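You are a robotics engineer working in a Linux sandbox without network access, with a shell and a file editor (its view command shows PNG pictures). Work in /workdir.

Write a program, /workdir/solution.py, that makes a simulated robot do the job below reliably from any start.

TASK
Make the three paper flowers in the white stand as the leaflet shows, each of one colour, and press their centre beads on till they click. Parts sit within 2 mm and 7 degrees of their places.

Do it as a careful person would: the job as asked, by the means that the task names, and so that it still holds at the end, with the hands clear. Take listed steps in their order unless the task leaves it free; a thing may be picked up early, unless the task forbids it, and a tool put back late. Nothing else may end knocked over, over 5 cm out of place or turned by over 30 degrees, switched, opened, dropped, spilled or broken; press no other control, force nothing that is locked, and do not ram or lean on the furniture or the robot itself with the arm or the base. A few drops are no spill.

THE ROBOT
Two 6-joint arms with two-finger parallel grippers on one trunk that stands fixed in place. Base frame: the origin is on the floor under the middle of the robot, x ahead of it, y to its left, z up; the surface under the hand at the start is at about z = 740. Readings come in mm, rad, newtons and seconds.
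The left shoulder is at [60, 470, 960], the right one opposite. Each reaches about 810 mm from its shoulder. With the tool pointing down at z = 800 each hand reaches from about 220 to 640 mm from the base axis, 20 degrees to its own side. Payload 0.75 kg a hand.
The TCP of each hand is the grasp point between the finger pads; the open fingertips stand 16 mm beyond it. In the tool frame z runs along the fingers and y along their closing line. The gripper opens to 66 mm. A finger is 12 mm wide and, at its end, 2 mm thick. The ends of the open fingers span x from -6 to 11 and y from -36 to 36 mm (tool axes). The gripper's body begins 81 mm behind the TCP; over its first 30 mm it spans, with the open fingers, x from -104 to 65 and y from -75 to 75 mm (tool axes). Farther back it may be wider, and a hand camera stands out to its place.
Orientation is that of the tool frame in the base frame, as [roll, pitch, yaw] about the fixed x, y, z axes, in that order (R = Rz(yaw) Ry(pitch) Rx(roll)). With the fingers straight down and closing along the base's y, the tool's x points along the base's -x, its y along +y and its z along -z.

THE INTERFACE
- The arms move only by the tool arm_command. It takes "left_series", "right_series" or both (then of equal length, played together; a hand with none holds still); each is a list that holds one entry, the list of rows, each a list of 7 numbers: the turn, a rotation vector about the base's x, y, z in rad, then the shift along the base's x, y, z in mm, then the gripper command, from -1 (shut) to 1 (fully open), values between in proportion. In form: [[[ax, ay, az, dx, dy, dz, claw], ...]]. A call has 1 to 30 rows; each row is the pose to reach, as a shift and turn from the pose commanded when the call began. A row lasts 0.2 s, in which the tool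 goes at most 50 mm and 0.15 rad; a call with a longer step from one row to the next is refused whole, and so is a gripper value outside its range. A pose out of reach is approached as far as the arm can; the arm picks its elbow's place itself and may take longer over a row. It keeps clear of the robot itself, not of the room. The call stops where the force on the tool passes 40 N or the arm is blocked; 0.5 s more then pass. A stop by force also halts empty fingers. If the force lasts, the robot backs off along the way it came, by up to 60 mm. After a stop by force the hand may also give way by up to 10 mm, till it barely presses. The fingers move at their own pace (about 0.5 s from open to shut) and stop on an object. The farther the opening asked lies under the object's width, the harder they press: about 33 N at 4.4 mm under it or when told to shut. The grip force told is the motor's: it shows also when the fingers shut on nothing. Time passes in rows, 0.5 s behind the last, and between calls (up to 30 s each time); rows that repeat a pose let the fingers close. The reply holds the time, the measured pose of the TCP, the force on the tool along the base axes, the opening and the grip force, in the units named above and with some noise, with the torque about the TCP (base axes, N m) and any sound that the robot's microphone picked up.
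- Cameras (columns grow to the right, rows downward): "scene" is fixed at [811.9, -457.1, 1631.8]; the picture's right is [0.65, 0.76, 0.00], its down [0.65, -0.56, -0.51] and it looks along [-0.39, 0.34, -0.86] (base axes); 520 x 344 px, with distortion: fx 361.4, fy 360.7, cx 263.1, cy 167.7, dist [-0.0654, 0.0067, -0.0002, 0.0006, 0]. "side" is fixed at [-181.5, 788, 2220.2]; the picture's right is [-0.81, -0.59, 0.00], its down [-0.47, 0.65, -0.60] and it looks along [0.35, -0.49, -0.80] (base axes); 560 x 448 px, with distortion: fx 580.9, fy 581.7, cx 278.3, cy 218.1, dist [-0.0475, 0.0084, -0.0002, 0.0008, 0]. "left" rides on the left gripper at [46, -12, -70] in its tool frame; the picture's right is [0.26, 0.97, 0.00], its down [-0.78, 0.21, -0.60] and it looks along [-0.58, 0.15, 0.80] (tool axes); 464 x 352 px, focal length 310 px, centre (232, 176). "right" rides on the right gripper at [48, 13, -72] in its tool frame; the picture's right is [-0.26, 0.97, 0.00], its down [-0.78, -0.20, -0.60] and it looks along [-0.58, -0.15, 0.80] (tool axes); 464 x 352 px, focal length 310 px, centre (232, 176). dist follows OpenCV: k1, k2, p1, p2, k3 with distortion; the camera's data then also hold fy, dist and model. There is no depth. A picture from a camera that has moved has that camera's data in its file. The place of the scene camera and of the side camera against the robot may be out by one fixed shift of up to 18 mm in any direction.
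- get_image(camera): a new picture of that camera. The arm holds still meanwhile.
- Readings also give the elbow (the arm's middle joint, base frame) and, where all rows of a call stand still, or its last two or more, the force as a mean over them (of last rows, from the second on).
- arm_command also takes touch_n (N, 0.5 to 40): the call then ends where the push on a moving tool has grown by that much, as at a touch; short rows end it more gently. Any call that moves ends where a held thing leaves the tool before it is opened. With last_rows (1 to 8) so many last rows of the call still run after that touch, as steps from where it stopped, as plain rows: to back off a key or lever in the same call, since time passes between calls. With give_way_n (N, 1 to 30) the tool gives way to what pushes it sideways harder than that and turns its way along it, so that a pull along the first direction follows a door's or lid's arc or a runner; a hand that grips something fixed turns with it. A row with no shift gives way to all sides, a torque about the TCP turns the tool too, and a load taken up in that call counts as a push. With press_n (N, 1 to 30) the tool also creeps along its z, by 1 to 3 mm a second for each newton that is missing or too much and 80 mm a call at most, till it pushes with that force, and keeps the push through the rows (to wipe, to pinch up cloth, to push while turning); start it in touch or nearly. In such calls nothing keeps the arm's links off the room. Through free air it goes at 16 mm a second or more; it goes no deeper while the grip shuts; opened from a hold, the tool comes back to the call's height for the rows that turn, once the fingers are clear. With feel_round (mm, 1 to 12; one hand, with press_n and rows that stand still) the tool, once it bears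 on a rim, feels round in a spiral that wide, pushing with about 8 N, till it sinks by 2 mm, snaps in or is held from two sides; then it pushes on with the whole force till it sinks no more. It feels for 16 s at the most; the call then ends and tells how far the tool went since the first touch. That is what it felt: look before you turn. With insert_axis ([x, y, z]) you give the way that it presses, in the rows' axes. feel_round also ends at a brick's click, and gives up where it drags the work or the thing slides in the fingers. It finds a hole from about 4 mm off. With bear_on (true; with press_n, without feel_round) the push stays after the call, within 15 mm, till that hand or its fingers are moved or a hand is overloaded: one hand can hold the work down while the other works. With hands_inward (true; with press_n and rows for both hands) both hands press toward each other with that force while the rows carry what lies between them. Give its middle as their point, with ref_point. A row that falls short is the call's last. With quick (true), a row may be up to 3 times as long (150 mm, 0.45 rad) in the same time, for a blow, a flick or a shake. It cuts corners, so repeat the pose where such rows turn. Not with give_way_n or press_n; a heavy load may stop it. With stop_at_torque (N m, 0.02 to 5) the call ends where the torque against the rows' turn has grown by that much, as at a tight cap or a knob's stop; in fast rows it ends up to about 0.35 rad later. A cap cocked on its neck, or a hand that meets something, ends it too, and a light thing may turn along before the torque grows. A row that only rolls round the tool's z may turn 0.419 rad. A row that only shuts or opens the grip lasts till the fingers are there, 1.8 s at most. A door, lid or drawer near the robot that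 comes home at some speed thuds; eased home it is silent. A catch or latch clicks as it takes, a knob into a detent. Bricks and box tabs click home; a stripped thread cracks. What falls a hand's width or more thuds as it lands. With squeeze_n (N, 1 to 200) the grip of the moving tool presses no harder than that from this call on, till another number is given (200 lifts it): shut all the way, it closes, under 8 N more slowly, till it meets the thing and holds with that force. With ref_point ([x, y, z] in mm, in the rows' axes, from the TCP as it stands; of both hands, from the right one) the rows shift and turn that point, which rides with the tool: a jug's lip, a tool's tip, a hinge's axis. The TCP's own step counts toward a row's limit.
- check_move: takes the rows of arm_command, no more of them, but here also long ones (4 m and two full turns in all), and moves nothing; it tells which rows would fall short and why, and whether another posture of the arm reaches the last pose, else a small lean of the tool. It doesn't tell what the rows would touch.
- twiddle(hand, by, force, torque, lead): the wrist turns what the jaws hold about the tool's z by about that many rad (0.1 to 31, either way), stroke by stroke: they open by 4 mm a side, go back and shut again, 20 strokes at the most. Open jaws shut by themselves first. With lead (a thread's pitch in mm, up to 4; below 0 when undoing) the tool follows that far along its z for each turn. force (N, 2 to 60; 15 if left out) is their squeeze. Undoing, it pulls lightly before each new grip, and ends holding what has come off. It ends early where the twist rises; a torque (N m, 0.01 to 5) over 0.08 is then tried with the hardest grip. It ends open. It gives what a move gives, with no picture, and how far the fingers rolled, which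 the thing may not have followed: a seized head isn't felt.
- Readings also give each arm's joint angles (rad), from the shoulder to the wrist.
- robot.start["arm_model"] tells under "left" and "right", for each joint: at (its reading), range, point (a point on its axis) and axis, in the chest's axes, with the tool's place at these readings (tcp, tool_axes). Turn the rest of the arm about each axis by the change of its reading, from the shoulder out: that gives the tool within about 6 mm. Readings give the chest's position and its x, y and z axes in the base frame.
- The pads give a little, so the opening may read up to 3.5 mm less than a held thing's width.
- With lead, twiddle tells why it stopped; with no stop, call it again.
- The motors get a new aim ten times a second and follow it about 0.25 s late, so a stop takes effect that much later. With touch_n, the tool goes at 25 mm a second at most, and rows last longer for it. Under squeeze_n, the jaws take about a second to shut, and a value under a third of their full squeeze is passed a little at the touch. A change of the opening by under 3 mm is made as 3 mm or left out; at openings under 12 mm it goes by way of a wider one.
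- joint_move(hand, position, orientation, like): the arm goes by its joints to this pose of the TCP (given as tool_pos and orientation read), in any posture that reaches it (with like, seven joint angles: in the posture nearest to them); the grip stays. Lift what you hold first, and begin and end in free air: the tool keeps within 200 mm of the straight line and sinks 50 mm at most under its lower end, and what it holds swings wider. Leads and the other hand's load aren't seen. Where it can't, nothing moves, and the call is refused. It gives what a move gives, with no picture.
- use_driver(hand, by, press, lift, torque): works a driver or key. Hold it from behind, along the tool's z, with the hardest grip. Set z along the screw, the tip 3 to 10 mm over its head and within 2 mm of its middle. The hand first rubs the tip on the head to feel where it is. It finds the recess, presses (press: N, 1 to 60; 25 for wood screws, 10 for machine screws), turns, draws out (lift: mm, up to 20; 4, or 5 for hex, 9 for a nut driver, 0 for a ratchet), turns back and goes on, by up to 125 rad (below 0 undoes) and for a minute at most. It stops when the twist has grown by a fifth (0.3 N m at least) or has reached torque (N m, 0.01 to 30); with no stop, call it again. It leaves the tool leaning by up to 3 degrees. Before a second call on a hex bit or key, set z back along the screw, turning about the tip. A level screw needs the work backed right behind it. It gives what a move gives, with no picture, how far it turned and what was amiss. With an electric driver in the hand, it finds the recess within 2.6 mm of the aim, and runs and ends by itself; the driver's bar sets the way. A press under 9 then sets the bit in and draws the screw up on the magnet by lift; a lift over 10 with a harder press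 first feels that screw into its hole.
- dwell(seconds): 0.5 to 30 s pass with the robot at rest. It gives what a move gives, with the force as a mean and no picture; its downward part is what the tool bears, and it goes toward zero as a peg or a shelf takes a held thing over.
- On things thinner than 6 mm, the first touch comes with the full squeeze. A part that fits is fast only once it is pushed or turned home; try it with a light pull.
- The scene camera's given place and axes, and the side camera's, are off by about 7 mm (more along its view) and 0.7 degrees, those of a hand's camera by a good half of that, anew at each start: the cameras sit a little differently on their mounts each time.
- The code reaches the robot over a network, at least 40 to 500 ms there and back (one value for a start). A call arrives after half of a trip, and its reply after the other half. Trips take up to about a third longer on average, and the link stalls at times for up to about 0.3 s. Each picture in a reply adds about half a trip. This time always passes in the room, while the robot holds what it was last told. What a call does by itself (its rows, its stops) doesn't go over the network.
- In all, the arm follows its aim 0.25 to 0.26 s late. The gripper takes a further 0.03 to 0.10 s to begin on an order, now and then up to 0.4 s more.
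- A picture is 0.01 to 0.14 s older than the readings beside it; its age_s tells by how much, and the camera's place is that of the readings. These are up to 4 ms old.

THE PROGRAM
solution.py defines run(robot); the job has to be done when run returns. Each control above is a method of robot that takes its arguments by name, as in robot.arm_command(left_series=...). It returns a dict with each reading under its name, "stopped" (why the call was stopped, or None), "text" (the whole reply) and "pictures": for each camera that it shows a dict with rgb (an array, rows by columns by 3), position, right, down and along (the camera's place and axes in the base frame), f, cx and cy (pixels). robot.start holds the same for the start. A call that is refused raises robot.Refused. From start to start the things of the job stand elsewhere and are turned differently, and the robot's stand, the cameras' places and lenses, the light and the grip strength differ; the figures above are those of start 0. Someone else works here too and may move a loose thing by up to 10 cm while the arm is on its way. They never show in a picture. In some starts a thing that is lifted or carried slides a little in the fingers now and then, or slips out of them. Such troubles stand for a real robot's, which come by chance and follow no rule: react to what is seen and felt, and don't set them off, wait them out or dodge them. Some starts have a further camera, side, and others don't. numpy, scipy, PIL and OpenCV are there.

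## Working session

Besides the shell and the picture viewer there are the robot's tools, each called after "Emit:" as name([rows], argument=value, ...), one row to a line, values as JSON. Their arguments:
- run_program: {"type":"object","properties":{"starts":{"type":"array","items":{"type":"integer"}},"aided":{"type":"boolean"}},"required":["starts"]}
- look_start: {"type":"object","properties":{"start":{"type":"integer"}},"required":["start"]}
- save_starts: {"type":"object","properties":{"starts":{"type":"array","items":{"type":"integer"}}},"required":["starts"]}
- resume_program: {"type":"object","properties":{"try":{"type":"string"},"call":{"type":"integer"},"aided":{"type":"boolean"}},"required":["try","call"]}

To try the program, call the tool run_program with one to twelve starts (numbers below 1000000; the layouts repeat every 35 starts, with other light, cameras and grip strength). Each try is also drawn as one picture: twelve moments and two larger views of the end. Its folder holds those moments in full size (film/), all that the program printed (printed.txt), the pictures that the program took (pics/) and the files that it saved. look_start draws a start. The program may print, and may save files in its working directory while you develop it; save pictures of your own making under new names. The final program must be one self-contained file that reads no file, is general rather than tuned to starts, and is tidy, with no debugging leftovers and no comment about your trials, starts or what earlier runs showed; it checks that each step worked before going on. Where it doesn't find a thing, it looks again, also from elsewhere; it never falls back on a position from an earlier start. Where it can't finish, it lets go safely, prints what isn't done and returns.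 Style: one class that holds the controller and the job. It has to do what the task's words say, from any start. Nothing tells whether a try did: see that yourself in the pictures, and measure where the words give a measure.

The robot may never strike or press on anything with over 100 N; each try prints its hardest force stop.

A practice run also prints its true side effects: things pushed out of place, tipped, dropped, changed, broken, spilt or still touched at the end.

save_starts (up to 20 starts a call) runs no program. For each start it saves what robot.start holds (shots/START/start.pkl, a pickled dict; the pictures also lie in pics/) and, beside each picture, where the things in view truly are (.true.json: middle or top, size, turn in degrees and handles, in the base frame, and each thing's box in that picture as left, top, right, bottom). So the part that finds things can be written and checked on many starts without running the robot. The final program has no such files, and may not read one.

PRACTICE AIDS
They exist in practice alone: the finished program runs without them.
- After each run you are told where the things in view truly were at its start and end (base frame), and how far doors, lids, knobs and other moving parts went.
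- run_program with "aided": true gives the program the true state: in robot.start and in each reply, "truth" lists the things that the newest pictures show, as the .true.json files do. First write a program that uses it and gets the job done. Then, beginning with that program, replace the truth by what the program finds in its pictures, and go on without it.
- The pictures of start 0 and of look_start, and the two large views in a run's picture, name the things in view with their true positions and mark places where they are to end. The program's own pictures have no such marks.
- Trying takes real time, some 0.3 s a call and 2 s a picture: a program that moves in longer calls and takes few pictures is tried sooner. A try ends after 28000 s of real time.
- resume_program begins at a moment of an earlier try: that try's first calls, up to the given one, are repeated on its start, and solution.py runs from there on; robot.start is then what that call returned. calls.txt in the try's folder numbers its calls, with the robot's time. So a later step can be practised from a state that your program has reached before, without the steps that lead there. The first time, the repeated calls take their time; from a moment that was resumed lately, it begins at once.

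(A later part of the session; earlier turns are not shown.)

```bash
cd /workdir && cat src/g_stock.py src/h_plan.py
```

```text
    # ------------------------------------------------------------ knowing the table

    def survey(self):
        """Looks at the whole table with both hands, learns the arms' errors and finds the things."""
        for side, arm in self.arms.items():
            if not arm.parked:
                self.park(side)
        offset, sighted = self.new_offset(), True
        for side, arm in self.arms.items():
            shots = self.look_round(side, offset)
            white = white_of([shot.image * arm.white for shot in shots])
            for shot in shots:
                shot.image *= arm.white / white
            arm.white = white
            self.overview += shots
            sighted &= self.find_fingers(side, [shot for shot in self.overview if shot.side == side])
        if not (sighted and self.calibrate()):
            raise RuntimeError("the pictures don't yet tell where the cameras are")
        self.find_furniture()
        self.stand.pose = find_bare_stand([without(shot, easel_body(self.easel)) for shot in self.overview])
        if self.stand.pose is None:
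            raise RuntimeError("the stand isn't seen")
        self.stand.sure = True
        if self.stand.pose[1, 0] < 0:
            self.stand.pose = self.stand.pose @ frame(axes=rotation(2, np.pi))
        self.spot_parts(self.parts, self.overview)
        return True

    def find_furniture(self):
        """Finds the two boards with their pegs, the leaflet, and where the table is bare."""
        self.boards, self.easel, self.plain = find_boards(self.overview), find_easel(self.overview), plainness(self.overview)
        pegs = [apply(board, box_corners(*rows, [BOARD_Z + 2.5])) for board, rows in zip(self.boards, PEGS)]
        leaflet = [[8 + 130 * rise, y, TABLE_Z + 260 * rise] for rise in np.linspace(0, 1, 15) for y in np.linspace(-200, 200, 21)]
        prop = box_corners((50, 90, 130, 170), (-195, 195), (TABLE_Z + 10, TABLE_Z + 40))
        self.fixtures = np.r_[balls(apply(self.easel, np.r_[leaflet, prop]), 15), balls(np.concatenate(pegs), 3)]

    def floor_under(self, points, margin=2.0):
        """The height of the stand's top, a board or else the table under points."""
        def over(pose, half):
            return (np.abs(apply(invert(pose), points)[..., :2]) < np.add(half, margin)).all(-1)

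        on_board = np.any([over(board, BOARD_HALF) for board in self.boards], 0)
        return np.where(over(self.stand.pose, STAND_HALF), STAND_Z, np.where(on_board, BOARD_Z, TABLE_Z))

    def settled(self, kind, pose):
        """A loose part's fitted pose, set upright or on its side on the floor if it is nearly so."""
        shape, middle = SHAPES[kind], apply(pose, SHAPES[kind].centre)
        if pose[2, 2] > (0.75 if kind in ROUND else 0.985):
            axes = rotation(2, heading(pose[:, 0]))
        elif kind in ROUND and abs(pose[2, 2]) < 0.75 - 0.6 * (kind == "stem"):
            axes = side_axes(kind, heading(pose[:, 2]))
        else:
            return pose
        rest = resting(shape, middle, axes, self.floor_under(middle))
        return rest if abs(apply(rest, shape.centre)[2] - middle[2]) < 4.5 else frame(middle - axes @ shape.centre, axes)

    def lookalikes(self, part):
        return [other for other in self.resting_parts(but=part) if other.colour == part.colour]

    def alone(self, shot, part, *bodies):
        """The picture without the known things that could be taken for a part."""
        others = [as_balls(other.kind, other.pose) for other in self.lookalikes(part)]
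        corners = box_corners(*[(-1, 1)] * 3)
        return without(shot, *bodies, *((body[:, None, :3] + (body[:, None, 3:] + 2) * corners).reshape(-1, 3) for body in others))

    def spot_parts(self, parts, shots):
        """Gives a place to those of some parts that the pictures show."""
        shots = [without(shot, easel_body(self.easel)) for shot in shots]
        for kinds in (["card"], ["stem"], ["collar"], CUPS, ["bead"]):
            for colour in TINTS:
                missing = [part for part in parts if part.kind in kinds and part.colour == colour]
                if missing:
                    views = [self.alone(shot, missing[0]) for shot in shots]
                    for kind, pose in self.sightings([part.kind for part in missing], colour, views):
                        part = next(part for part in missing if part.kind == kind and part.pose is None)
                        part.pose, part.sure = pose, kind != "bead"

    def sightings(self, kinds, colour, shots):
        """Parts of one colour, at most one for each of the kinds, as (kind, pose)."""
        if kinds == ["card"]:
            shape, fits = SHAPES["card"], []
            for floor in (CARD_Z, BOARD_Z, TABLE_Z, STAND_Z):
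                face = find_card(shots, floor + 3)
                if face is not None:
                    pose, miss = fit(shape, [colour], shifted(face, -3 * UP), best_views(shots, shape, face, 5),
                                     (3, 1e-3, 1e-4, 0.03), (3, 1.5))
                    fits.append((miss + 0.02 * (floor != CARD_Z), pose))
            print('card fits', [round(float(f[0]), 3) for f in fits])  # DEBUG
            return [("card", min(fits, key=lambda attempt: attempt[0])[1])] if fits else []
        found = []
        if "stem" in kinds:
            found = [("stem", pose) for pose in find_standing_stems(shots)[:len(kinds)]]
            for _, pose in found:
                self.fixtures = np.r_[self.fixtures, balls(pose[:3, 3] + box_corners((-6, 6), (-6, 6), (6, 16)), 7)]
                self.blocks.append(block_under(pose))
            shots = [without(shot, *(apply(pose, rings((9, 0), (9, STEM))) for _, pose in found)) for shot in shots]
        top = apply(self.stand.pose, SHAPES["stand"].points)
        over_stand = self.floor_under(np.dstack([GRID, GRID[..., :1]])) == STAND_Z
        for floor, allowed, hidden in ((BOARD_Z - 3, ~over_stand, [top, *self.blocks]), (STAND_Z, over_stand, [])):
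            left = list((Counter(kinds) - Counter(kind for kind, _ in found)).elements())
            if left:
                loose = find_loose([without(shot, *hidden) for shot in shots], colour, left, floor, allowed)
                found += [(kind, self.settled(kind, pose)) for kind, pose in loose]
        return found

    def viewpoints(self, side, points, distance):
        """Tool poses from which the camera looks down on some points, the best first."""
        arm = self.arms[side]
        tilts = np.radians(np.repeat([28, 20, 36, 44, 52, 60, 5], 24))
        axes = leaning(np.tile(np.arange(24) * np.pi / 12, 7), tilts)
        eye = arm.model.mount[:3, 3]
        poses = frame(points.mean(0) - axes @ (eye + distance * unit(FINGERTIPS + [4, 0, 0] - eye)), axes)
        costs = self.pose_costs(side, poses, OPEN, self.obstacles(), 10, least=12) + 3 * (tilts - np.radians(28)) ** 2
        costs += 0.1 * length(self.joints_for(side, poses) - arm.joints)
        costs -= 3 * sample(self.free_view(side, OPEN), self.seen_from(side, poses, points)).mean(-1)
        return poses[np.argsort(costs)[:np.isfinite(costs).sum()]]

    def views_of(self, points, distance, count=2):
        """Pictures of some points from different directions, taken one by one, by the working hand if it gets there."""
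        points = np.atleast_2d(points)
        target = points.mean(0)
        sides = sorted(SIDES, key=lambda side: length(target - SHOULDER[side]) + 120 * self.arms[side].parked)
        ways = np.zeros((0, 3))
        for side in sides:
            arm = self.arms[side]
            for pose in self.viewpoints(side, points, distance):
                way = unit(apply(pose, arm.model.mount[:3, 3]) - target)
                if len(ways) < count and (length(ways - way) > 0.35).all():
                    if not arm.held:
                        self.set_opening(side, OPEN)
                    self.travel(side, pose)
                    ways = np.r_[ways, [way]]
                    yield self.past_load(self.look(side))

    def locate(self, part):
        """Finds a loose part: from close by where it was last, else from farther off, else on the whole table."""
        shape = SHAPES[part.kind]
        if part.pose is not None:
            part.last = apply(part.pose, shape.centre)
        part.pose, part.sure = None, False
        for distance in (140, 270)[shape.size > 60:] if part.last is not None else ():
            self.spot_parts([part], list(self.views_of(part.last, distance)))
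            if part.pose is not None:
                part.sure |= distance < 200
                return
        offset = self.new_offset()
        shots = [shot for side in SIDES if not self.arms[side].held for shot in self.look_round(side, offset)]
        self.spot_parts([part], shots)
        if part.pose is None:
            part.last = None
            raise RuntimeError(f"a {part.colour} {NAMES[part.kind]} isn't seen")

    def move_stand(self, pose):
        """Notes the stand's pose, turned like the one known before, for it and for all that it holds."""
        pose = pose @ frame(axes=rotation(2, np.pi * (pose[:3, 0] @ self.stand.pose[:3, 0] < 0)))
        for part in self.parts:
            if part.placed:
                part.pose = pose @ invert(self.stand.pose) @ part.pose
        self.stand.pose, self.stand.sure = pose, True

    def locate_stand(self):
        """Finds the stand again, near where it was."""
        middle = self.stand.pose[:3, 3]
        shots = [without(shot, easel_body(self.easel)) for x in (-PITCH, PITCH)
                 for shot in self.views_of(apply(self.stand.pose, [x, 0, 0]), 330)]
        near = length(GRID - middle[:2]) < 130
        pose = find_dressed_stand(shots, near) if self.parts[0].placed else find_bare_stand(shots, near)
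        if pose is None:
            raise RuntimeError("the stand isn't seen")
        self.move_stand(pose)
        for flower in self.flowers:
            flower.lean = np.zeros(3)

    # ------------------------------------------------------------ choosing grasps

    def pose_costs(self, side, poses, opening, obstacles, headroom, slack=0.0, least=0.0, keep=None):
        """How poor tool poses are, for the arm and for the room round the hand; infinite for those that won't do.

        Slack widens the joints' ranges, and least is the gap that the hand needs. With keep, only so many poses
        along the last axis are considered: those that suit the arm best.
        """
        costs = sum(strain(self.joints_for(side, shifted(poses, up * UP)), slack) for up in (0, headroom))
        ends = apply(poses, finger_ends(opening))
        if keep:
            costs[costs > np.sort(costs, -1)[..., :keep].max(-1, keepdims=True)] = np.inf
        able = np.isfinite(costs)
        if able.any():
            gaps = np.minimum(*(self.room(side, shifted(poses[able], up * UP), opening, obstacles, load=False)
                                for up in (0, 20))) - least
            clear = (ends[able][..., 2] - self.floor_under(ends[able])).min(-1) > 0.5 + min(least, 0)
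            costs[able] += np.where(clear & (gaps > 0), 2 * np.exp(-np.abs(gaps) / 4), np.inf)
        return costs

    def take_costs(self, part, pose, slack=0.0, keep=None):
        """The costs of picking a part up from a pose, by hand, grasp and turn."""
        table, obstacles = GRASPS[part.kind], self.obstacles(but=part)
        usable = table.lying == (part.kind in ROUND and pose[2, 2] < 0.5)
        tools = pose @ table.symmetry @ table.poses[usable, None]
        costs = np.full((len(SIDES), len(usable), len(table.symmetry)), np.inf)
        for k, side in enumerate(SIDES):
            costs[k, usable] = self.pose_costs(side, tools, table.gape, obstacles, 40, slack, -10 * slack, keep)
        if table.lying[usable].any():
            costs[:, usable] += np.where(np.abs(tools[..., 2, 1]) < 0.1, 0, np.inf)
        return costs + table.costs[:, None]

    def give_costs(self, side, part, goal, grasps, leans=(0.0,), slack=0.0, keep=None):
        """Tool poses that bring a part to a goal, and their costs, by grasp and then by turn and lean.

        A part that will right itself may be let go leaning about the fingers' closing line.
        """
        shape, table, leans = SHAPES[part.kind], GRASPS[part.kind], np.array(leans)
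        leant = grasps[:, None] @ frame(axes=rotation(1, leans))
        tools = (goal @ table.symmetry[:, None] @ leant[:, None]).reshape(len(grasps), -1, 4, 4)
        carried = tools @ invert(grasps)[:, None]
        shifts = apply(goal, shape.centre) - apply(carried, shape.centre)
        shifts[..., 2] = lowest(shape, goal) - (carried[..., 2, :] @ np.c_[shape.hull, np.ones(len(shape.hull))].T).min(-1)
        tools, opening, obstacles = shifted(tools, shifts), min(table.width + 6, OPEN), self.obstacles(but=part)
        ends = apply(tools, finger_ends(opening))
        lifts = np.maximum((self.floor_under(ends) + 1 - ends[..., 2]).max(-1), 0)
        tools = shifted(tools, lifts[..., None] * UP)
        if part.kind == "bead":
            obstacles = obstacles[length(obstacles[:, :2] - goal[:2, 3]) > SHAPES["small"].radius + 3]
        costs = self.pose_costs(side, tools, opening, obstacles, 35, slack, -40 * slack, keep)
        return tools, costs + lifts / 2 + np.tile((leans / 0.25) ** 2, len(table.symmetry))

    def goal_costs(self, part, goal, leans=(0.0,), keep=None):
        """The cost of bringing a part to a goal, by hand and grasp."""
        return np.array([self.give_costs(side, part, goal, GRASPS[part.kind].poses, leans, keep=keep)[1].min(1) for side in SIDES])

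    def final_costs(self, part, flower):
        """The cost of putting a part in its place, by hand and grasp. A bead goes on only if it was taken upright."""
        costs = self.goal_costs(part, self.release_pose(part.kind, flower))
        return np.where(GRASPS[part.kind].lying & (part.kind == "bead"), np.inf, costs)

    def rests(self, part, lying):
        """Poses at which a part can be put down on the bare table, within reach of both hands or close to one.

        A stem stands only in a free hole.
        """
        shape = SHAPES[part.kind]
        if part.kind == "stem" and not lying:
            return [self.seat("stem", flower) for flower in self.flowers if not self.stem_in(flower, but=part)]
        cells = GRID[::6, ::6].reshape(-1, 2)
        obstacles = self.obstacles(but=part)
        gaps = np.minimum(on_grid(self.plain, cells), (length(cells[:, None] - obstacles[:, :2]) - obstacles[:, 3]).min(1))
        cells, gaps = cells[gaps > shape.radius + 10], gaps[gaps > shape.radius + 10]
        reaches = np.array([length(cells - SHOULDER[side][:2]) for side in SIDES])
        cramped = 3 * np.maximum(shape.radius + 45 - gaps, 0)
        places = []
        for merit, count in ((reaches.max(0), 3 if lying else 8), *((np.abs(reach - 400), 2 if lying else 4) for reach in reaches)):
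            costs = merit + cramped
            for _ in range(min(count, len(cells))):
                places.append(cells[np.argmin(costs)])
                costs = costs + 1000 * (length(cells - places[-1]) < 35)
        if lying:
            turns = [side_axes(part.kind, angle) for angle in np.arange(12) * np.pi / 6]
        else:
            turns = rotation(2, {"card": np.arange(8) * np.pi / 8, "bead": [0]}.get(part.kind, [0, SIXTH / 2]))
        poses = [resting(shape, place, axes, self.floor_under(np.r_[place, 0])) for place in places for axes in turns]
        bodies = [as_balls(part.kind, pose) for pose in poses]
        return [pose for pose, body in zip(poses, bodies) if (on_grid(self.plain, body) > body[:, 3] + 4).all()
                and (length(body[::3, None, :2] - obstacles[:, :2]) - obstacles[:, 3]).min() > 10]

    def detours(self, part, flower, lying):
        """Rests for a part, what it costs to go on from each, and what it costs to go on by them from each grasp."""
        rests = self.rests(part, False) + (self.rests(part, True) if lying else [])
        if not rests:
            return Record(rests=[], onward=[], costs=np.full((len(SIDES), len(GRASPS[part.kind].poses)), np.inf))
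        takes = np.array([self.take_costs(part, rest, keep=3).min(2) for rest in rests])
        gives = np.array([self.goal_costs(part, shifted(rest, DROP * UP), leans_at(part.kind, rest), keep=3) for rest in rests])
        costs = final = self.final_costs(part, flower)
        for _ in range(3):
            onward = (takes + np.minimum(final, costs)).min((1, 2)) + RELAY
            costs = (gives + onward[:, None, None]).min(0)
        return Record(rests=rests, onward=onward, costs=costs)

    def plan(self, part, flower):
        """The hand and grasp with which to take a part to its place, or first to a rest."""
        table, takes = GRASPS[part.kind], self.take_costs(part, part.pose)
        if takes.min() == np.inf:
            takes = self.take_costs(part, part.pose, slack=0.12)
        final = costs = self.final_costs(part, flower)
        detours = None
        for lying in (False, True)[:1 + (part.kind in ROUND and part.pose[2, 2] < 0.5)]:
            if (takes.min(2) + costs).min() > RELAY * (1 + 2 * lying):
                detours = self.detours(part, flower, lying)
                costs = np.minimum(final, detours.costs)
        totals = takes + costs[..., None]
        if totals.min() == np.inf:
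            part.sure = False
            raise RuntimeError(f"no grasp is found for a {part.colour} {NAMES[part.kind]}")
        hand, grasp, turned = np.unravel_index(np.argmin(totals), totals.shape)
        print('plan', part.kind, SIDES[hand], 'cost %.1f' % totals.min(), 'take %.1f' % takes[hand, grasp, turned], 'grasp', grasp, 'relay' if final[hand, grasp] > costs[hand, grasp] else 'direct')  # DEBUG
        return Record(side=SIDES[hand], grasp=table.symmetry[turned] @ table.poses[grasp],
                      detours=detours if final[hand, grasp] > costs[hand, grasp] else None)

    def choose(self, parts, flower):
        """Of some like parts, the one to use for a flower, minding the flowers that still need one."""
        if len(parts) == 1:
            return parts[0]
        flowers = [flower] + [other for other in self.flowers if other is not flower and parts[0].kind not in other.parts]
        takes = [self.take_costs(part, part.pose).min(2) for part in parts]
        finals = [self.final_costs(parts[0], each) for each in flowers[:len(parts)]]
        costs = [[min((take + final).min(), 2 * RELAY + min(take.min(), 50)) for take in takes] for final in finals]
        return parts[linear_sum_assignment(costs * np.linspace(1.2, 1, len(parts))[:, None])[1][0]]

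    def seat(self, kind, flower):
        """Where a part belongs."""
        if kind == "card":
            return shifted(self.stand.pose, -RECESS * UP)
        height, spin, _ = STACK[kind]
        return self.stand.pose @ frame([flower.x, 0, height - flower.depth], rotation(2, spin))

    def release_pose(self, kind, flower):
        """Where a part is let go, to drop into its place."""
        if kind == "stem":
            return shifted(self.seat(kind, flower), (flower.depth - RECESS - ENTRY) * UP)
        return shifted(self.seat(kind, flower), (RECESS + 5.0 if kind == "card" else STACK[kind][2]) * UP)

    def stem_in(self, flower, but=None):
        """The stem, save one, that stands in a flower's hole, or None."""
        return next((part for part in self.resting_parts(but) if part.kind == "stem" and part.pose[2, 2] > 0.9
                     and length(part.pose[:3, 3] - self.seat("stem", flower)[:3, 3]) < 12), None)

    def pin_top(self, flower):
        return apply(self.seat("stem", flower), STEM * UP) + flower.lean
```

```bash
cd /workdir && cat src/i_skills.py
```

```text
    # ------------------------------------------------------------ handling

    def shut(self, side, squeeze):
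        self.set_opening(side, 0)
        self.send(side, [self.arms[side].aim] * 2, squeeze_n=squeeze)

    def grips(self, side):
        """Whether the shut fingers stand as far apart as their part is wide."""
        arm = self.arms[side]
        width = GRASPS[arm.held.part.kind].width
        return max(0.8 * width - 4, 2) < arm.opening < width + 3

    def let_go(self, side, pose):
        """Opens the fingers a little and notes the pose that the part should drop into."""
        arm = self.arms[side]
        part, arm.held = arm.held.part, None
        part.pose = pose
        self.set_opening(side, min(GRASPS[part.kind].width + (6 if part.kind in ("bead", "card") else 12), OPEN))
        self.send(side, [arm.aim] * 3)

    def free_view(self, side, opening):
        """The pixels of a hand's picture that the fingers leave free at an opening."""
        return self.past_fingers(Record(**{**vars(self.arms[side].shot), "opening": opening}))

    def seen_from(self, side, poses, points):
        """Where points would lie in the hand's picture at other poses of the tool."""
        shot = self.arms[side].shot
        return project(shot, apply(shot.tool @ invert(poses), points))

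    def check_place(self, part, shot):
        """Corrects a loose part's pose from a close picture, and makes sure that it lies about as expected."""
        shape, before = SHAPES[part.kind], part.pose
        if part.kind == "stem" and before[2, 2] > 0.5:
            top = find_pin(shot, apply(before, STEM * UP), 6)
            part.sure, pose = top is not None, before if top is None else frame(top - STEM * UP)
        else:
            view = self.alone(stalk_view(shot, before) if part.kind == "stem" else shot, part)
            pose, miss = refit(part.kind, part.colour, before, [view], 4)
            part.sure, pose = miss < FAIR_MISS[part.kind], self.settled(part.kind, pose)
            print('check', part.kind, _p(before), '->', _p(pose), round(float(miss), 3))  # DEBUG
        if part.sure:
            part.pose = pose
        if not part.sure or length(apply(pose, shape.hull) - apply(before, shape.hull)).max() > 9:
            raise RuntimeError(f"the {NAMES[part.kind]} isn't where it was")

    def pick(self, part, plan):
        """Takes a part up, with a last look at it from just above."""
        side, table = plan.side, GRASPS[part.kind]
        arm, tool = self.arms[side], part.pose @ plan.grasp
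        body = apply(part.pose, SHAPES[part.kind].hull)
        above = shifted(tool, max(45, body[:, 2].max() + 18 - apply(tool, FINGERTIPS)[2]) * UP)
        opening = OPEN if self.room(side, above[None], OPEN, self.obstacles())[0] > 12 else table.gape
        in_view = (part.kind in ("card", "stem")
                   or sample(self.free_view(side, opening), self.seen_from(side, above, body)).mean() > 0.6)
        if not in_view:
            self.check_place(part, next(self.views_of(body, 140, 1), arm.shot))
        self.set_opening(side, opening)
        self.travel(side, above)
        if in_view:
            self.check_place(part, self.look(side))
        tool = part.pose @ plan.grasp
        self.set_opening(side, table.gape)
        self.steer(side, shifted(tool, 14 * UP), within=(1.5, 2.0), tries=2, pace=12.0)
        miss = self.steer(side, tool, tries=3, pace=6.0)
        part.sure = False
        if length(miss) > 3:
            raise RuntimeError(f"the fingers don't get round the {NAMES[part.kind]}")
        self.shut(side, table.squeeze)
        off = invert(self.tool_pose(side)) @ tool
        centred = frame(apply(off, FINGERTIPS) * [1, 0, 1], turn(turn_between(frame(), off) * [0, 1, 0])) @ frame(-FINGERTIPS)
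        arm.held = Record(part=part, pose=centred @ invert(plan.grasp), detours=plan.detours, tries=0)
        print('shut', part.kind, side, arm.opening, 'miss', miss.round(1), _p(tool))  # DEBUG
        if not self.grips(side):
            self.let_go(side, part.pose)
            raise RuntimeError(f"the fingers missed the {NAMES[part.kind]}")
        self.rise(side, 45 if part.kind == "stem" else 35, pace=6.0)
        self.fit_load(self.look(side))

    def past_load(self, shot):
        """The picture without what the hand holds."""
        held = self.arms[shot.side].held
        if not held:
            return shot
        shape = SHAPES[held.part.kind]
        return without(shot, apply(shot.tool @ held.pose, shape.hull + 1.5 * np.sign(shape.hull - shape.centre)))

    def fit_load(self, shot):
        """Finds how the part lies in the hand; returns whether the picture showed that well."""
        held = self.arms[shot.side].held
        part, pose = held.part, shot.tool @ held.pose
        if not self.grips(shot.side):
            raise RuntimeError(f"the {NAMES[part.kind]} has slipped from the fingers")
        if part.kind == "stem":
            seen = find_held_stem(shot, pose) if held.pose[0, 2] > 0.3 else None
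            print('load stem', None if seen is None else ((seen - pose)[:3, 3].round(1), np.degrees(turn_between(pose, seen)).round(1)), shot.opening)  # DEBUG
            held.pose = held.pose if seen is None else invert(shot.tool) @ seen
            return seen is not None
        view = self.alone(shot, part)
        if shown(view, SHAPES[part.kind], pose) < 0.15:
            print('load hidden')  # DEBUG
            return False
        pose, miss = refit(part.kind, part.colour, pose, [view])
        print('load', part.kind, 'moved', (pose - shot.tool @ held.pose)[:3, 3].round(1), 'turn', np.degrees(turn_between(shot.tool @ held.pose, pose)).round(1), 'miss %.3f shown %.2f' % (miss, shown(view, SHAPES[part.kind], pose)), shot.opening)  # DEBUG
        if miss < FAIR_MISS[part.kind] + 0.1:
            held.pose = invert(shot.tool) @ pose
        return miss < FAIR_MISS[part.kind]

    def peek(self, side, pose, points, other=None):
        """A picture of some points past the hand's load, from near a pose, with little behind the load that looks like it.

        Given another picture, it is taken from a different direction than that one.
        """
        arm = self.arms[side]
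        beside = self.past_load(arm.shot).clear
        shifts = np.concatenate([ring(radius, lift, count=16) for radius in range(0, 121, 8) for lift in (0, 15, 35)])
        free = grow(np.pad(beside, 1), -9)[1:-1, 1:-1]
        shifts = shifts[sample(free, self.seen_from(side, shifted(pose, shifts), points)).all(-1)]
        poses, eye = shifted(pose, shifts), arm.model.mount[:3, 3]
        ways = unit(points.mean(0) - apply(poses, eye))
        costs = length(shifts) / 50 + 3 * length(ways[:, :2]) + 0.3 * strain(self.joints_for(side, poses), 0.1)
        for part in self.lookalikes(arm.held.part):
            pixels = self.seen_from(side, poses, as_balls(part.kind, part.pose)[:, :3])
            costs += np.minimum(0.15 * sample(grow(arm.shot.clear & ~beside, 6), pixels).sum(-1), 1.5)
        if other:
            costs -= 9 * np.minimum(length(ways - unit(points.mean(0) - other.pose[:3, 3])), 0.45)
        obstacles = self.obstacles()
        for k in np.argsort(costs)[:np.isfinite(costs).sum()]:
            if self.room(side, poses[k:k + 1], arm.opening, obstacles)[0] > 6:
                self.travel(side, poses[k])
                return self.look(side)
        return None

    def sight(self, side, pose, finder, guess, reach):
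        """Finds a hole or a pin past the hand's load, and checks the load too; None if there is no view of it."""
        shot = None
        for _ in range(3):
            shot = self.peek(side, pose, guess + ring(reach, 0), shot)
            if shot is None:
                return None
            self.fit_load(shot)
            spot = finder(self.past_load(shot), guess, reach)
            if spot is not None:
                print('sight', (spot - guess).round(1))  # DEBUG
                return spot
        self.stand.sure = False
        raise RuntimeError("the stand isn't where it was")

    def tool_for(self, side, kind, flower):
        """The tool's pose in the frame of the held part's place, chosen anew if the part has turned in the fingers."""
        held = self.arms[side].held
        goal = self.release_pose(kind, flower)
        tools, costs = self.give_costs(side, held.part, goal, invert(held.pose)[None], slack=0.06)
        costs = costs[0] + 0.1 * length(self.joints_for(side, tools[0]) - self.arms[side].joints)
        if costs.min() == np.inf:
            held.tries = TRIES_PER_GRASP
            raise RuntimeError(f"the {NAMES[kind]} sits badly in the fingers")
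        return shifted(tools[0, np.argmin(costs)], -goal[:3, 3])

    def line_up(self, side, flower, finder, guess, reach, height):
        """Finds a hole or pin from a height over it; returns it and the tool's pose with the held part's foot there."""
        kind = self.arms[side].held.part.kind
        for _ in range(2):
            planned = self.tool_for(side, kind, flower)
            guess = self.sight(side, shifted(planned, guess + height * UP), finder, guess, reach)
            if guess is None:
                raise RuntimeError(f"there is no view past the {NAMES[kind]}")
            tool = self.tool_for(side, kind, flower)
            if length(turn_between(planned, tool)) < 0.12:
                break
        return guess, shifted(tool, guess)

    def lower(self, side, tool, heights, contact):
        """Brings the held part down in exact steps toward a pose of the tool; under a height it may be touching.

        It gives up where the part is held up. Returns by how much the tool is still too high.
        """
        foot = self.arms[side].held.pose[:3, 3]
        for height in heights:
            if height > contact:
                self.steer(side, shifted(tool, height * UP), foot, (0.55, 1.3))
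            else:
                self.glide(side, shifted(tool, height * UP), foot, force=np.zeros(3))
            place = apply(self.tool_pose(side), foot) - apply(tool, foot)
            print('  lowered', round(height, 1), (place - height * UP).round(1))  # DEBUG
            if height <= contact and place[2] > height + 3.5:
                break
        return place[2] - heights[-1]

    def went_in(self, side, left):
        """Whether the held part came down freely, without being pushed up or over in the fingers; and the picture."""
        held, shot = self.arms[side].held, self.look(side)
        before = held.pose
        if not self.fit_load(shot):
            held.pose = before
        change = shot.tool @ held.pose @ invert(before) @ invert(shot.tool)
        middle = apply(shot.tool @ before, SHAPES[held.part.kind].centre)
        return left + (apply(change, middle) - middle)[2] < 3 and change[2, 2] > 0.985, shot

    def nudge(self, spot, shift):
        """Bears lightly on a spot of a flat thing with shut fingertips, and draws it along by a small shift."""
        corner, obstacles = np.array([-1.4, 0, 16]), self.obstacles()
        tilts = np.radians(np.repeat([20, 30, 40, 50], 24))
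        poses = frame(spot, leaning(np.tile(np.arange(24) * np.pi / 12, 4), tilts)) @ frame(-corner)
        costs = np.array([self.pose_costs(side, shifted(poses, 6 * UP), 0, obstacles, 20) + tilts + 1.5 * arm.parked
                          + 0.1 * length(self.joints_for(side, poses) - arm.joints) for side, arm in self.arms.items()])
        if costs.min() == np.inf:
            raise RuntimeError("the fingertips don't reach the spot")
        hand, best = np.unravel_index(np.argmin(costs), costs.shape)
        side, pose = SIDES[hand], poses[best]
        self.set_opening(side, 0)
        self.travel(side, shifted(pose, 14 * UP))
        self.steer(side, shifted(pose, 4 * UP), corner, (2.0, 1.5), 2)
        self.glide(side, pose, corner, 3.0, force=-NUDGE * UP)
        start = self.tool_pose(side)
        for drag in (0.4, 0.7, 1.0):
            self.glide(side, shifted(start, shift), corner, 1.5, force=NUDGE * (drag * unit(shift) - UP))
            gone = apply(self.tool_pose(side), corner) - apply(start, corner)
            print('nudge', side, shift.round(1), drag, gone.round(1), (apply(start, corner) - spot).round(1))  # DEBUG
            if gone @ unit(shift) > length(shift) - 0.7:
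                break
        self.glide(side, self.tool_pose(side), corner, force=-0.5 * NUDGE * UP)
        self.glide(side, shifted(self.tool_pose(side), 10 * UP), corner, 4.0, force=np.zeros(3))

    def put_down(self, side, flower):
        """Sets the held part down on the bare table, at the rest from which it gets on best."""
        held = self.arms[side].held
        part, best = held.part, Record(cost=np.inf)
        for detours in ([held.detours] if held.detours else []) + [None]:
            detours = detours or self.detours(part, flower, part.kind in ROUND)
            for rest, onward in zip(detours.rests, np.minimum(detours.onward, 50)):
                tools, costs = self.give_costs(side, part, shifted(rest, DROP * UP), invert(held.pose)[None],
                                               leans_at(part.kind, rest), 0.02, 8)
                if costs.min() + onward < best.cost:
                    best = Record(cost=costs.min() + onward, rest=rest, tool=tools[0, np.argmin(costs)])
            if best.cost < np.inf:
                break
        else:
            raise RuntimeError(f"there is no room to put the {NAMES[part.kind]} down")
        print('put down', _p(best.rest), _p(best.tool), round(best.cost, 1))  # DEBUG
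        for each in self.flowers:
            if np.allclose(best.rest, self.seat("stem", each)):
                self.plant(side, each)
                part.sure = True
                return
        self.travel(side, shifted(best.tool, 16 * UP))
        self.steer(side, shifted(best.tool, 5 * UP), within=(3.0, 1.5), tries=2)
        self.steer(side, best.tool, within=(3.0, 1.0), tries=2, pace=3.0)
        self.let_go(side, best.rest)
        part.sure = part.kind not in ROUND
        self.rise(side, 35)

    def back_off(self):
        """After a mishap: lifts the working hand clear, and finds out whether it still holds its part."""
        for side, arm in self.arms.items():
            if arm.parked or not self.overview:
                continue
            if self.tool_pose(side)[2, 3] < 940:
                self.rise(side, 35)
            if arm.held:
                self.shut(side, GRASPS[arm.held.part.kind].squeeze)
            if arm.held and not self.grips(side):
                part, place = arm.held.part, apply(self.tool_pose(side) @ arm.held.pose, SHAPES[arm.held.part.kind].centre)
                print(f"A {NAMES[part.kind]} has left the hand.")
                self.let_go(side, None)
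                part.sure, part.last = False, np.r_[place[:2], self.floor_under(place) + 8]
```

```bash
cd /workdir && cat src/j_job.py src/z_run.py dev/rec.py dev/full.py dev/mk.sh
```

```text
    # ------------------------------------------------------------ the steps

    def lay_card(self, side, _):
        """Drops the card into the stand's recess, which two of its holes tell the place of."""
        hover = shifted(self.tool_for(side, "card", None), self.stand.pose[:3, 3] + 18 * UP)
        holes = {}
        for x in (-PITCH, PITCH, 0.0):
            hole = self.sight(side, hover, find_hole, apply(self.stand.pose, [x, 0, -RECESS]), 8) if len(holes) < 2 else None
            if hole is not None:
                holes[x] = hole
        if len(holes) < 2:
            raise RuntimeError("there is no view past the card")
        low, high = sorted(holes)
        along = holes[high] - holes[low]
        if abs(length(along) - (high - low)) > 2.5:
            self.stand.sure = False
            raise RuntimeError("the stand's holes don't agree")
        middle = (holes[low] + holes[high] - (low + high) * unit(along)) / 2
        self.move_stand(frame(middle + RECESS * UP, rotation(2, heading(along))))
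        self.travel(side, shifted(self.tool_for(side, "card", None), self.stand.pose[:3, 3] + 18 * UP))
        self.fit_load(self.look(side))
        tool = shifted(self.tool_for(side, "card", None), self.release_pose("card", None)[:3, 3])
        self.lower(side, tool, (5, 0), -1)
        self.let_go(side, self.seat("card", None))
        self.rise(side, 20)

    def settle_card(self, *_):
        """Looks at the card in the stand, and draws each of its ends into the recess if it lies on the rim."""
        ends = box_corners((-87, 87), [0], [RECESS])
        for left in range(5, -1, -1):
            for shot in self.views_of(apply(self.stand.pose, box_corners(np.linspace(-105, 105, 9), (-34, 34), [0])), 230):
                rim = find_rim(shot, self.stand.pose)
                if rim is not None:
                    break
            else:
                self.stand.sure = False
                raise RuntimeError("the stand isn't where it was")
            seat = shifted(rim, -RECESS * UP)
            card, miss = fit(SHAPES["card"], ["green"], seat, [shot], (5, 0.01, 1e-4, 0.05), (4, 2, 0, 0))
            self.move_stand(frame(on_level(shot, project(shot, rim[:3, 3]), STAND_Z), rim[:3, :3]))
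            offsets = apply(invert(seat) @ card, ends) - ends
            print('card seat', offsets.round(1).tolist(), round(float(miss), 3), 'rim z', rim[2, 3].round(1))  # DEBUG
            if miss > FAIR_MISS["card"] or length(offsets).max() > 14:
                return False
            if np.abs(offsets).max() < (0.85 if left > 3 else 1.1) or not left:
                return length(offsets).max() < 2
            worst = np.argmax(length(offsets))
            shift = -self.stand.pose[:3, :3] @ offsets[worst]
            self.nudge(apply(self.seat("card", None), ends[worst] + offsets[worst] + UP), shift + 0.4 * unit(shift))

    def plant(self, side, flower):
        """Stands a stem in its hole. Each further try aims a little to one side, the way that the stem swings."""
        held = self.arms[side].held
        _, tool = self.line_up(side, flower, find_card_hole, apply(self.stand.pose, [flower.x, 0, -RECESS]), 5, 16)
        tool = shifted(tool, (-1.5, 0, 1.5)[held.tries % 3] * unit(np.cross(tool[:3, 1], UP)))
        self.travel(side, shifted(tool, 16 * UP))
        for heights in ((9, 5, 1, -4.5), (-9, -ENTRY)):
            if not self.went_in(side, self.lower(side, tool, heights, RECESS))[0]:
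                raise RuntimeError("the stem missed its hole")
        self.let_go(side, self.seat("stem", flower))
        self.rise(side, 65)

    def check_stem(self, side, part, flower):
        """Whether a stem's pin is seen over its hole."""
        flower.lean = np.zeros(3)
        nominal = self.pin_top(flower)
        for shot in chain([self.look(side)], self.views_of(nominal, 130)):
            top = find_pin(shot, nominal, 9)
            if top is not None:
                flower.lean = top - nominal
                print('planted', flower.lean.round(1))  # DEBUG
                return True
        return False

    def over_pin(self, side, flower):
        """Leads the held part onto the tip of a flower's pin; returns the tool's pose with the part's foot at the tip."""
        held, nominal = self.arms[side].held, self.pin_top(flower) - flower.lean
        height = max(self.pin_top(each)[2] for each in self.flowers) - nominal[2] + 10
        top, tool = self.line_up(side, flower, find_pin, self.pin_top(flower), 8, height)
        flower.lean = top - nominal
        self.travel(side, shifted(tool, 13 * UP))
        entered, shot = self.went_in(side, self.lower(side, tool, (7, 4, 2, 0, -2, -4.5), 0))
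        if not entered or (held.part.kind != "bead" and self.pin_offset(shot, flower) > 1.8):
            raise RuntimeError(f"the {NAMES[held.part.kind]} missed the pin")
        return tool

    def pin_offset(self, shot, flower):
        """How far the pin's top is seen from the held part's axis; NaN if it isn't seen."""
        pose, top = shot.tool @ self.arms[shot.side].held.pose, self.pin_top(flower)
        due = apply(pose, apply(invert(pose), top) * UP)
        seen = find_pin(shot, due, 3.5)
        print('pin offset', None if seen is None else (seen - due).round(1))  # DEBUG
        return np.nan if seen is None else length(seen - due)

    def upright_shift(self, flower):
        """The shift that brings a leaning pin back near its place."""
        return -flower.lean * max(1 - 1.5 / max(length(flower.lean), 1e-6), 0)

    def thread(self, side, flower):
        """Threads a collar or a cup onto a flower's pin."""
        kind = self.arms[side].held.part.kind
        tool, shift = self.over_pin(side, flower), self.upright_shift(flower)
        depth = self.pin_top(flower)[2] - self.release_pose(kind, flower)[2, 3]
        flower.lean = flower.lean + shift
        entered, shot = self.went_in(side, self.lower(side, shifted(tool, shift), np.linspace(-4.5, -depth, int(depth / 7) + 2)[1:], 0))
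        if not entered and not self.pin_offset(shot, flower) < 1.8:
            raise RuntimeError(f"the {NAMES[kind]} doesn't slide down the pin")
        self.pin_offset(shot, flower)  # DEBUG
        self.let_go(side, shifted(self.seat(kind, flower), 0.9 * flower.lean))
        self.rise(side, depth + 20)

    def check_petals(self, side, part, flower):
        self.look(side)  # DEBUG
        return True

    def press(self, side, start, force):
        """Bears straight down with the held part, by commanding what the soft joints give under that force."""
        arm = self.arms[side]
        give = give_under(side, arm.joints, arm.held.pose[:3, 3], -force * UP)
        self.send(side, [forward(side, inverse(side, start) + give)] * 2)

    def cap(self, side, flower):
        """Puts a bead on a flower's pin and presses it till it clicks."""
        arm = self.arms[side]
        tool, shift = self.over_pin(side, flower), self.upright_shift(flower)
        seat = self.seat("bead", flower)
        self.lower(side, shifted(tool, shift), [seat[2, 3] - self.pin_top(flower)[2]], 0)
        self.shut(side, 200)
        start, clicked = arm.aim, False
        for force in range(3, 40, 3):
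            self.press(side, start, force)
            clicked = "click" in self.reply["text"]
            print('press', force, clicked, ((self.tool_pose(side) @ arm.held.pose)[:3, 3] - seat[:3, 3]).round(1), self.reply[side + '_ft_force'], arm.opening)  # DEBUG
            if clicked:
                break
        self.look(side)  # DEBUG
        self.press(side, start, force / 2)
        self.press(side, start, 0)
        self.let_go(side, seat)
        self.rise(side, 35)

    def check_bead(self, side, part, flower):
        self.look(side)  # DEBUG
        return True

    def confirm(self, flower):
        """Makes sure that the part last let go is in its place."""
        side, part = self.laid
        check = {"card": self.settle_card, "stem": self.check_stem, "bead": self.check_bead}.get(part.kind, self.check_petals)
        part.placed = part.sure = check(side, part, flower)
        self.laid = None
        if not part.placed:
            part.last, part.pose = part.pose[:3, 3] * [1, 1, 0] + STAND_Z * UP, None
            raise RuntimeError(f"the {NAMES[part.kind]} isn't in its place")
        if flower:
            flower.parts[part.kind] = part

    def advance(self, kind, flower):
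        """Does the next thing toward putting one part in its place; returns True when it is there."""
        if not self.stand.sure:
            self.locate_stand()
        side = next((side for side, arm in self.arms.items() if arm.held), None)
        parts = [part for part in self.parts if part.kind == kind and not part.placed
                 and (kind not in CUPS or part.colour == flower.colour)]
        if kind == "stem" and side is None and self.stem_in(flower):
            self.laid = min(SIDES, key=lambda side: self.arms[side].parked), self.stem_in(flower)
        if self.laid:
            self.confirm(flower)
            return True
        if side is None:
            known = [part for part in parts if part.pose is not None]
            part = self.choose(known, flower) if known else parts[0]
            if part.sure:
                self.pick(part, self.plan(part, flower))
            else:
                self.locate(part)
            return False
        held = self.arms[side].held
        held.tries += 1
        if held.detours or held.tries > TRIES_PER_GRASP or not any(part is held.part for part in parts):
            self.put_down(side, flower)
            return False
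        try:
            {"card": self.lay_card, "stem": self.plant, "bead": self.cap}.get(kind, self.thread)(side, flower)
        finally:
            if not self.arms[side].held:
                self.laid, held.part.placed = (side, held.part), True
        return False

    def persist(self, action, *arguments, mishaps):
        """Repeats an action till it reports success, getting over so many mishaps."""
        for _ in range(4 * mishaps + 8):
            try:
                if self.troubled:
                    self.back_off()
                    self.troubled = False
                if action(*arguments):
                    return True
            except (RuntimeError, self.robot.Refused) as trouble:
                print(f"Trouble: {trouble}.")
                self.troubled, mishaps = True, mishaps - 1
                if mishaps < 0:
                    break
        return False

    def withdraw(self):
        """Puts down what a hand still holds and takes both hands away."""
        for side, arm in self.arms.items():
            if arm.held:
                self.put_down(side, self.flowers[-1])
            if not arm.parked:
                self.park(side)
        return True

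    def work(self):
        """Follows the leaflet. A flower that can't be finished is left as it is."""
        steps = [("card", None)] + [(kind, flower) for kind in STACK for flower in self.flowers]
        ready, undone = self.stand.sure or self.persist(self.survey, mishaps=2), []
        steps = [(k, f) for k, f in steps if not (k in f.parts if f else self.parts[0].placed and self.parts[0].sure)]  # DEBUG
        for kind, flower in steps:
            if not ready or any(other is None or other is flower for _, other in undone):
                undone.append((kind, flower))
            elif not self.persist(self.advance, kind, flower, mishaps=8):
                undone.append((kind, flower))
                self.laid = None
        self.persist(self.withdraw, mishaps=3)
        for kind, flower in undone:
            print(f"Not done: the {NAMES[kind]}" + (f" of the {flower.colour} flower." if flower else "."))
        if not undone:
            print("The three flowers are made.")


def run(robot):
    Florist(robot).work()

import pickle as _pickle, time as _time, sys as _sys, traceback as _tb
np.set_printoptions(suppress=True,linewidth=200)
_LIMIT=1650
class _Rec:
    def __init__(s,r,first=0): s._r=r; s.start=r.start; s.Refused=r.Refused; s.log=[]; s.notes=[]; s.shots=[]; s.marks={}; s.t0=_time.time(); s.first=first
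    def n(s): return s.first+len(s.log)
    def __getattr__(s,n):
        f=getattr(s._r,n)
        def g(**k):
            try: r=f(**k)
            except s.Refused as e: s.log.append((n,k,str(e))); print('REFUSED',n,e); raise
            s.log.append((n,k,{a:b for a,b in r.items() if a!='pictures'}))
            if n!='get_image':
                for l in r['text'].split('\n'):
                    if l.strip() and not l.startswith(('left_','right_','chest','clock','taken','truth')) and 'allow a turn' not in l: print('  [%d]'%s.n(),l[:160])
            return r
        return g
def _light(s): return Record(**{**{k:v for k,v in vars(s).items() if k!='logs'},'image':s.image.astype(np.float16),'masks':{}})
def _snapshot(F):
    d=dict(F.__dict__); d['robot']=None; d['overview']=[1]; d['reply']=None; d['plain']=None
    keep={h:a.shot for h,a in F.arms.items()}
    for a in F.arms.values(): a.shot=a.shot and _light(a.shot)
    b=_pickle.dumps(d)
    for h,a in F.arms.items(): a.shot=keep[h]
    return b
def _restore(folder,call):
    F=Florist.__new__(Florist); base=_pickle.load(open(folder+'/base.pkl','rb')); F.__dict__=_pickle.loads(_pickle.load(open(folder+'/marks.pkl','rb'))[call]); F.overview,F.plain=base
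    for s in F.overview+[a.shot for a in F.arms.values()]: s.image=s.image.astype(np.float32)
    return F
def _resume(robot,folder,call):
    F=_restore('/workdir/runs/'+folder,call); F.robot=_Rec(robot,call); F.take_readings(robot.start); return F
def _save(F):
    r=F.robot
    _pickle.dump(([_light(s) for s in F.overview],F.plain),open('base.pkl','wb')); r.marks['end']=_snapshot(F); _pickle.dump(r.marks,open('marks.pkl','wb'))
    _pickle.dump(r.shots,open('shots.pkl','wb')); _pickle.dump((None,r.log,r.notes),open('log.pkl','wb'))
    print('calls',r.n(),'pics',len(r.shots),'clock',F.reply['clock'],'real s',round(_time.time()-r.t0),'cpu',round(_time.process_time()))
def _p(T):
    return '%s tilt %.1f az %.0f yaw %.1f'%(T[:3,3].round(1).tolist(),np.degrees(np.arccos(np.clip(abs(T[2,2]),0,1))),np.degrees(heading(T[:,2])),np.degrees(heading(T[:,0])))
_look=Florist.look
def _look2(self,side):
    s=_look(self,side); r=self.robot; s.call=r.n(); h=self.arms[side].held
    im=cv2.imencode('.png',np.clip(s.image*self.arms[side].white+.5,0,255).astype(np.uint8))[1]
    r.shots.append(Record(**{**vars(s),'image':im,'white':self.arms[side].white,'clear':np.packbits(s.clear),'masks':{},'held':h and (h.part.kind,h.part.colour,h.pose.copy()),'by':_sys._getframe(1).f_code.co_name}))
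    print('   pic %d call %d %s %s'%(len(r.shots)-1,s.call,side,r.shots[-1].by)) if r.shots[-1].by!='look_round' else None
    return s
Florist.look=_look2
_advance=Florist.advance
def _advance2(self,kind,flower):
    if self.reply['clock']>_LIMIT: raise TimeoutError('dev limit')
    r=self.robot; r.marks[r.n()]=_snapshot(self); print('== call %d t %.0f %s %s'%(r.n(),self.reply['clock'],kind,flower and flower.colour))
    return _advance(self,kind,flower)
Florist.advance=_advance2
_glide=Florist.glide
def _glide2(self,side,goal,point=FINGERTIPS,pace=8.0,rest=1,force=None):
    a=self.arms[side]; j0=a.joints; aim0=a.aim; m0=apply(self.tool_pose(side),point)-apply(goal,point); _glide(self,side,goal,point,pace,rest,force)
    self.robot.notes.append(dict(call=self.robot.n(),side=side,m0=m0,m1=apply(self.tool_pose(side),point)-apply(goal,point),rest=rest,force=force,j0=j0,j1=a.joints,aim0=aim0,aim=a.aim,goal=goal,point=point))
Florist.glide=_glide2
def _work(F):
    """runs the job with the printout in a file, and shows only its essentials"""
    out=_sys.stdout; _sys.stdout=open('trace.txt','w',buffering=1)
    try: F.work()
    except Exception: _tb.print_exc(file=_sys.stdout)
    finally:
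        _save(F); _sys.stdout.close(); _sys.stdout=out
        L=open('trace.txt').read().split('\n'); T=[l[:110] for l in L if l.startswith(('Trouble','A ','The three','calls','Traceback'))]+[l for l in L if l.startswith('Not done')][:1]
        print('\n'.join(T[-5:]))
def run(robot):
    _work(Florist(_Rec(robot)))
#!/bin/bash
cd /workdir; cat src/[a-y]*.py dev/rec.py "$@" > solution.py; python3 -m py_compile solution.py
```

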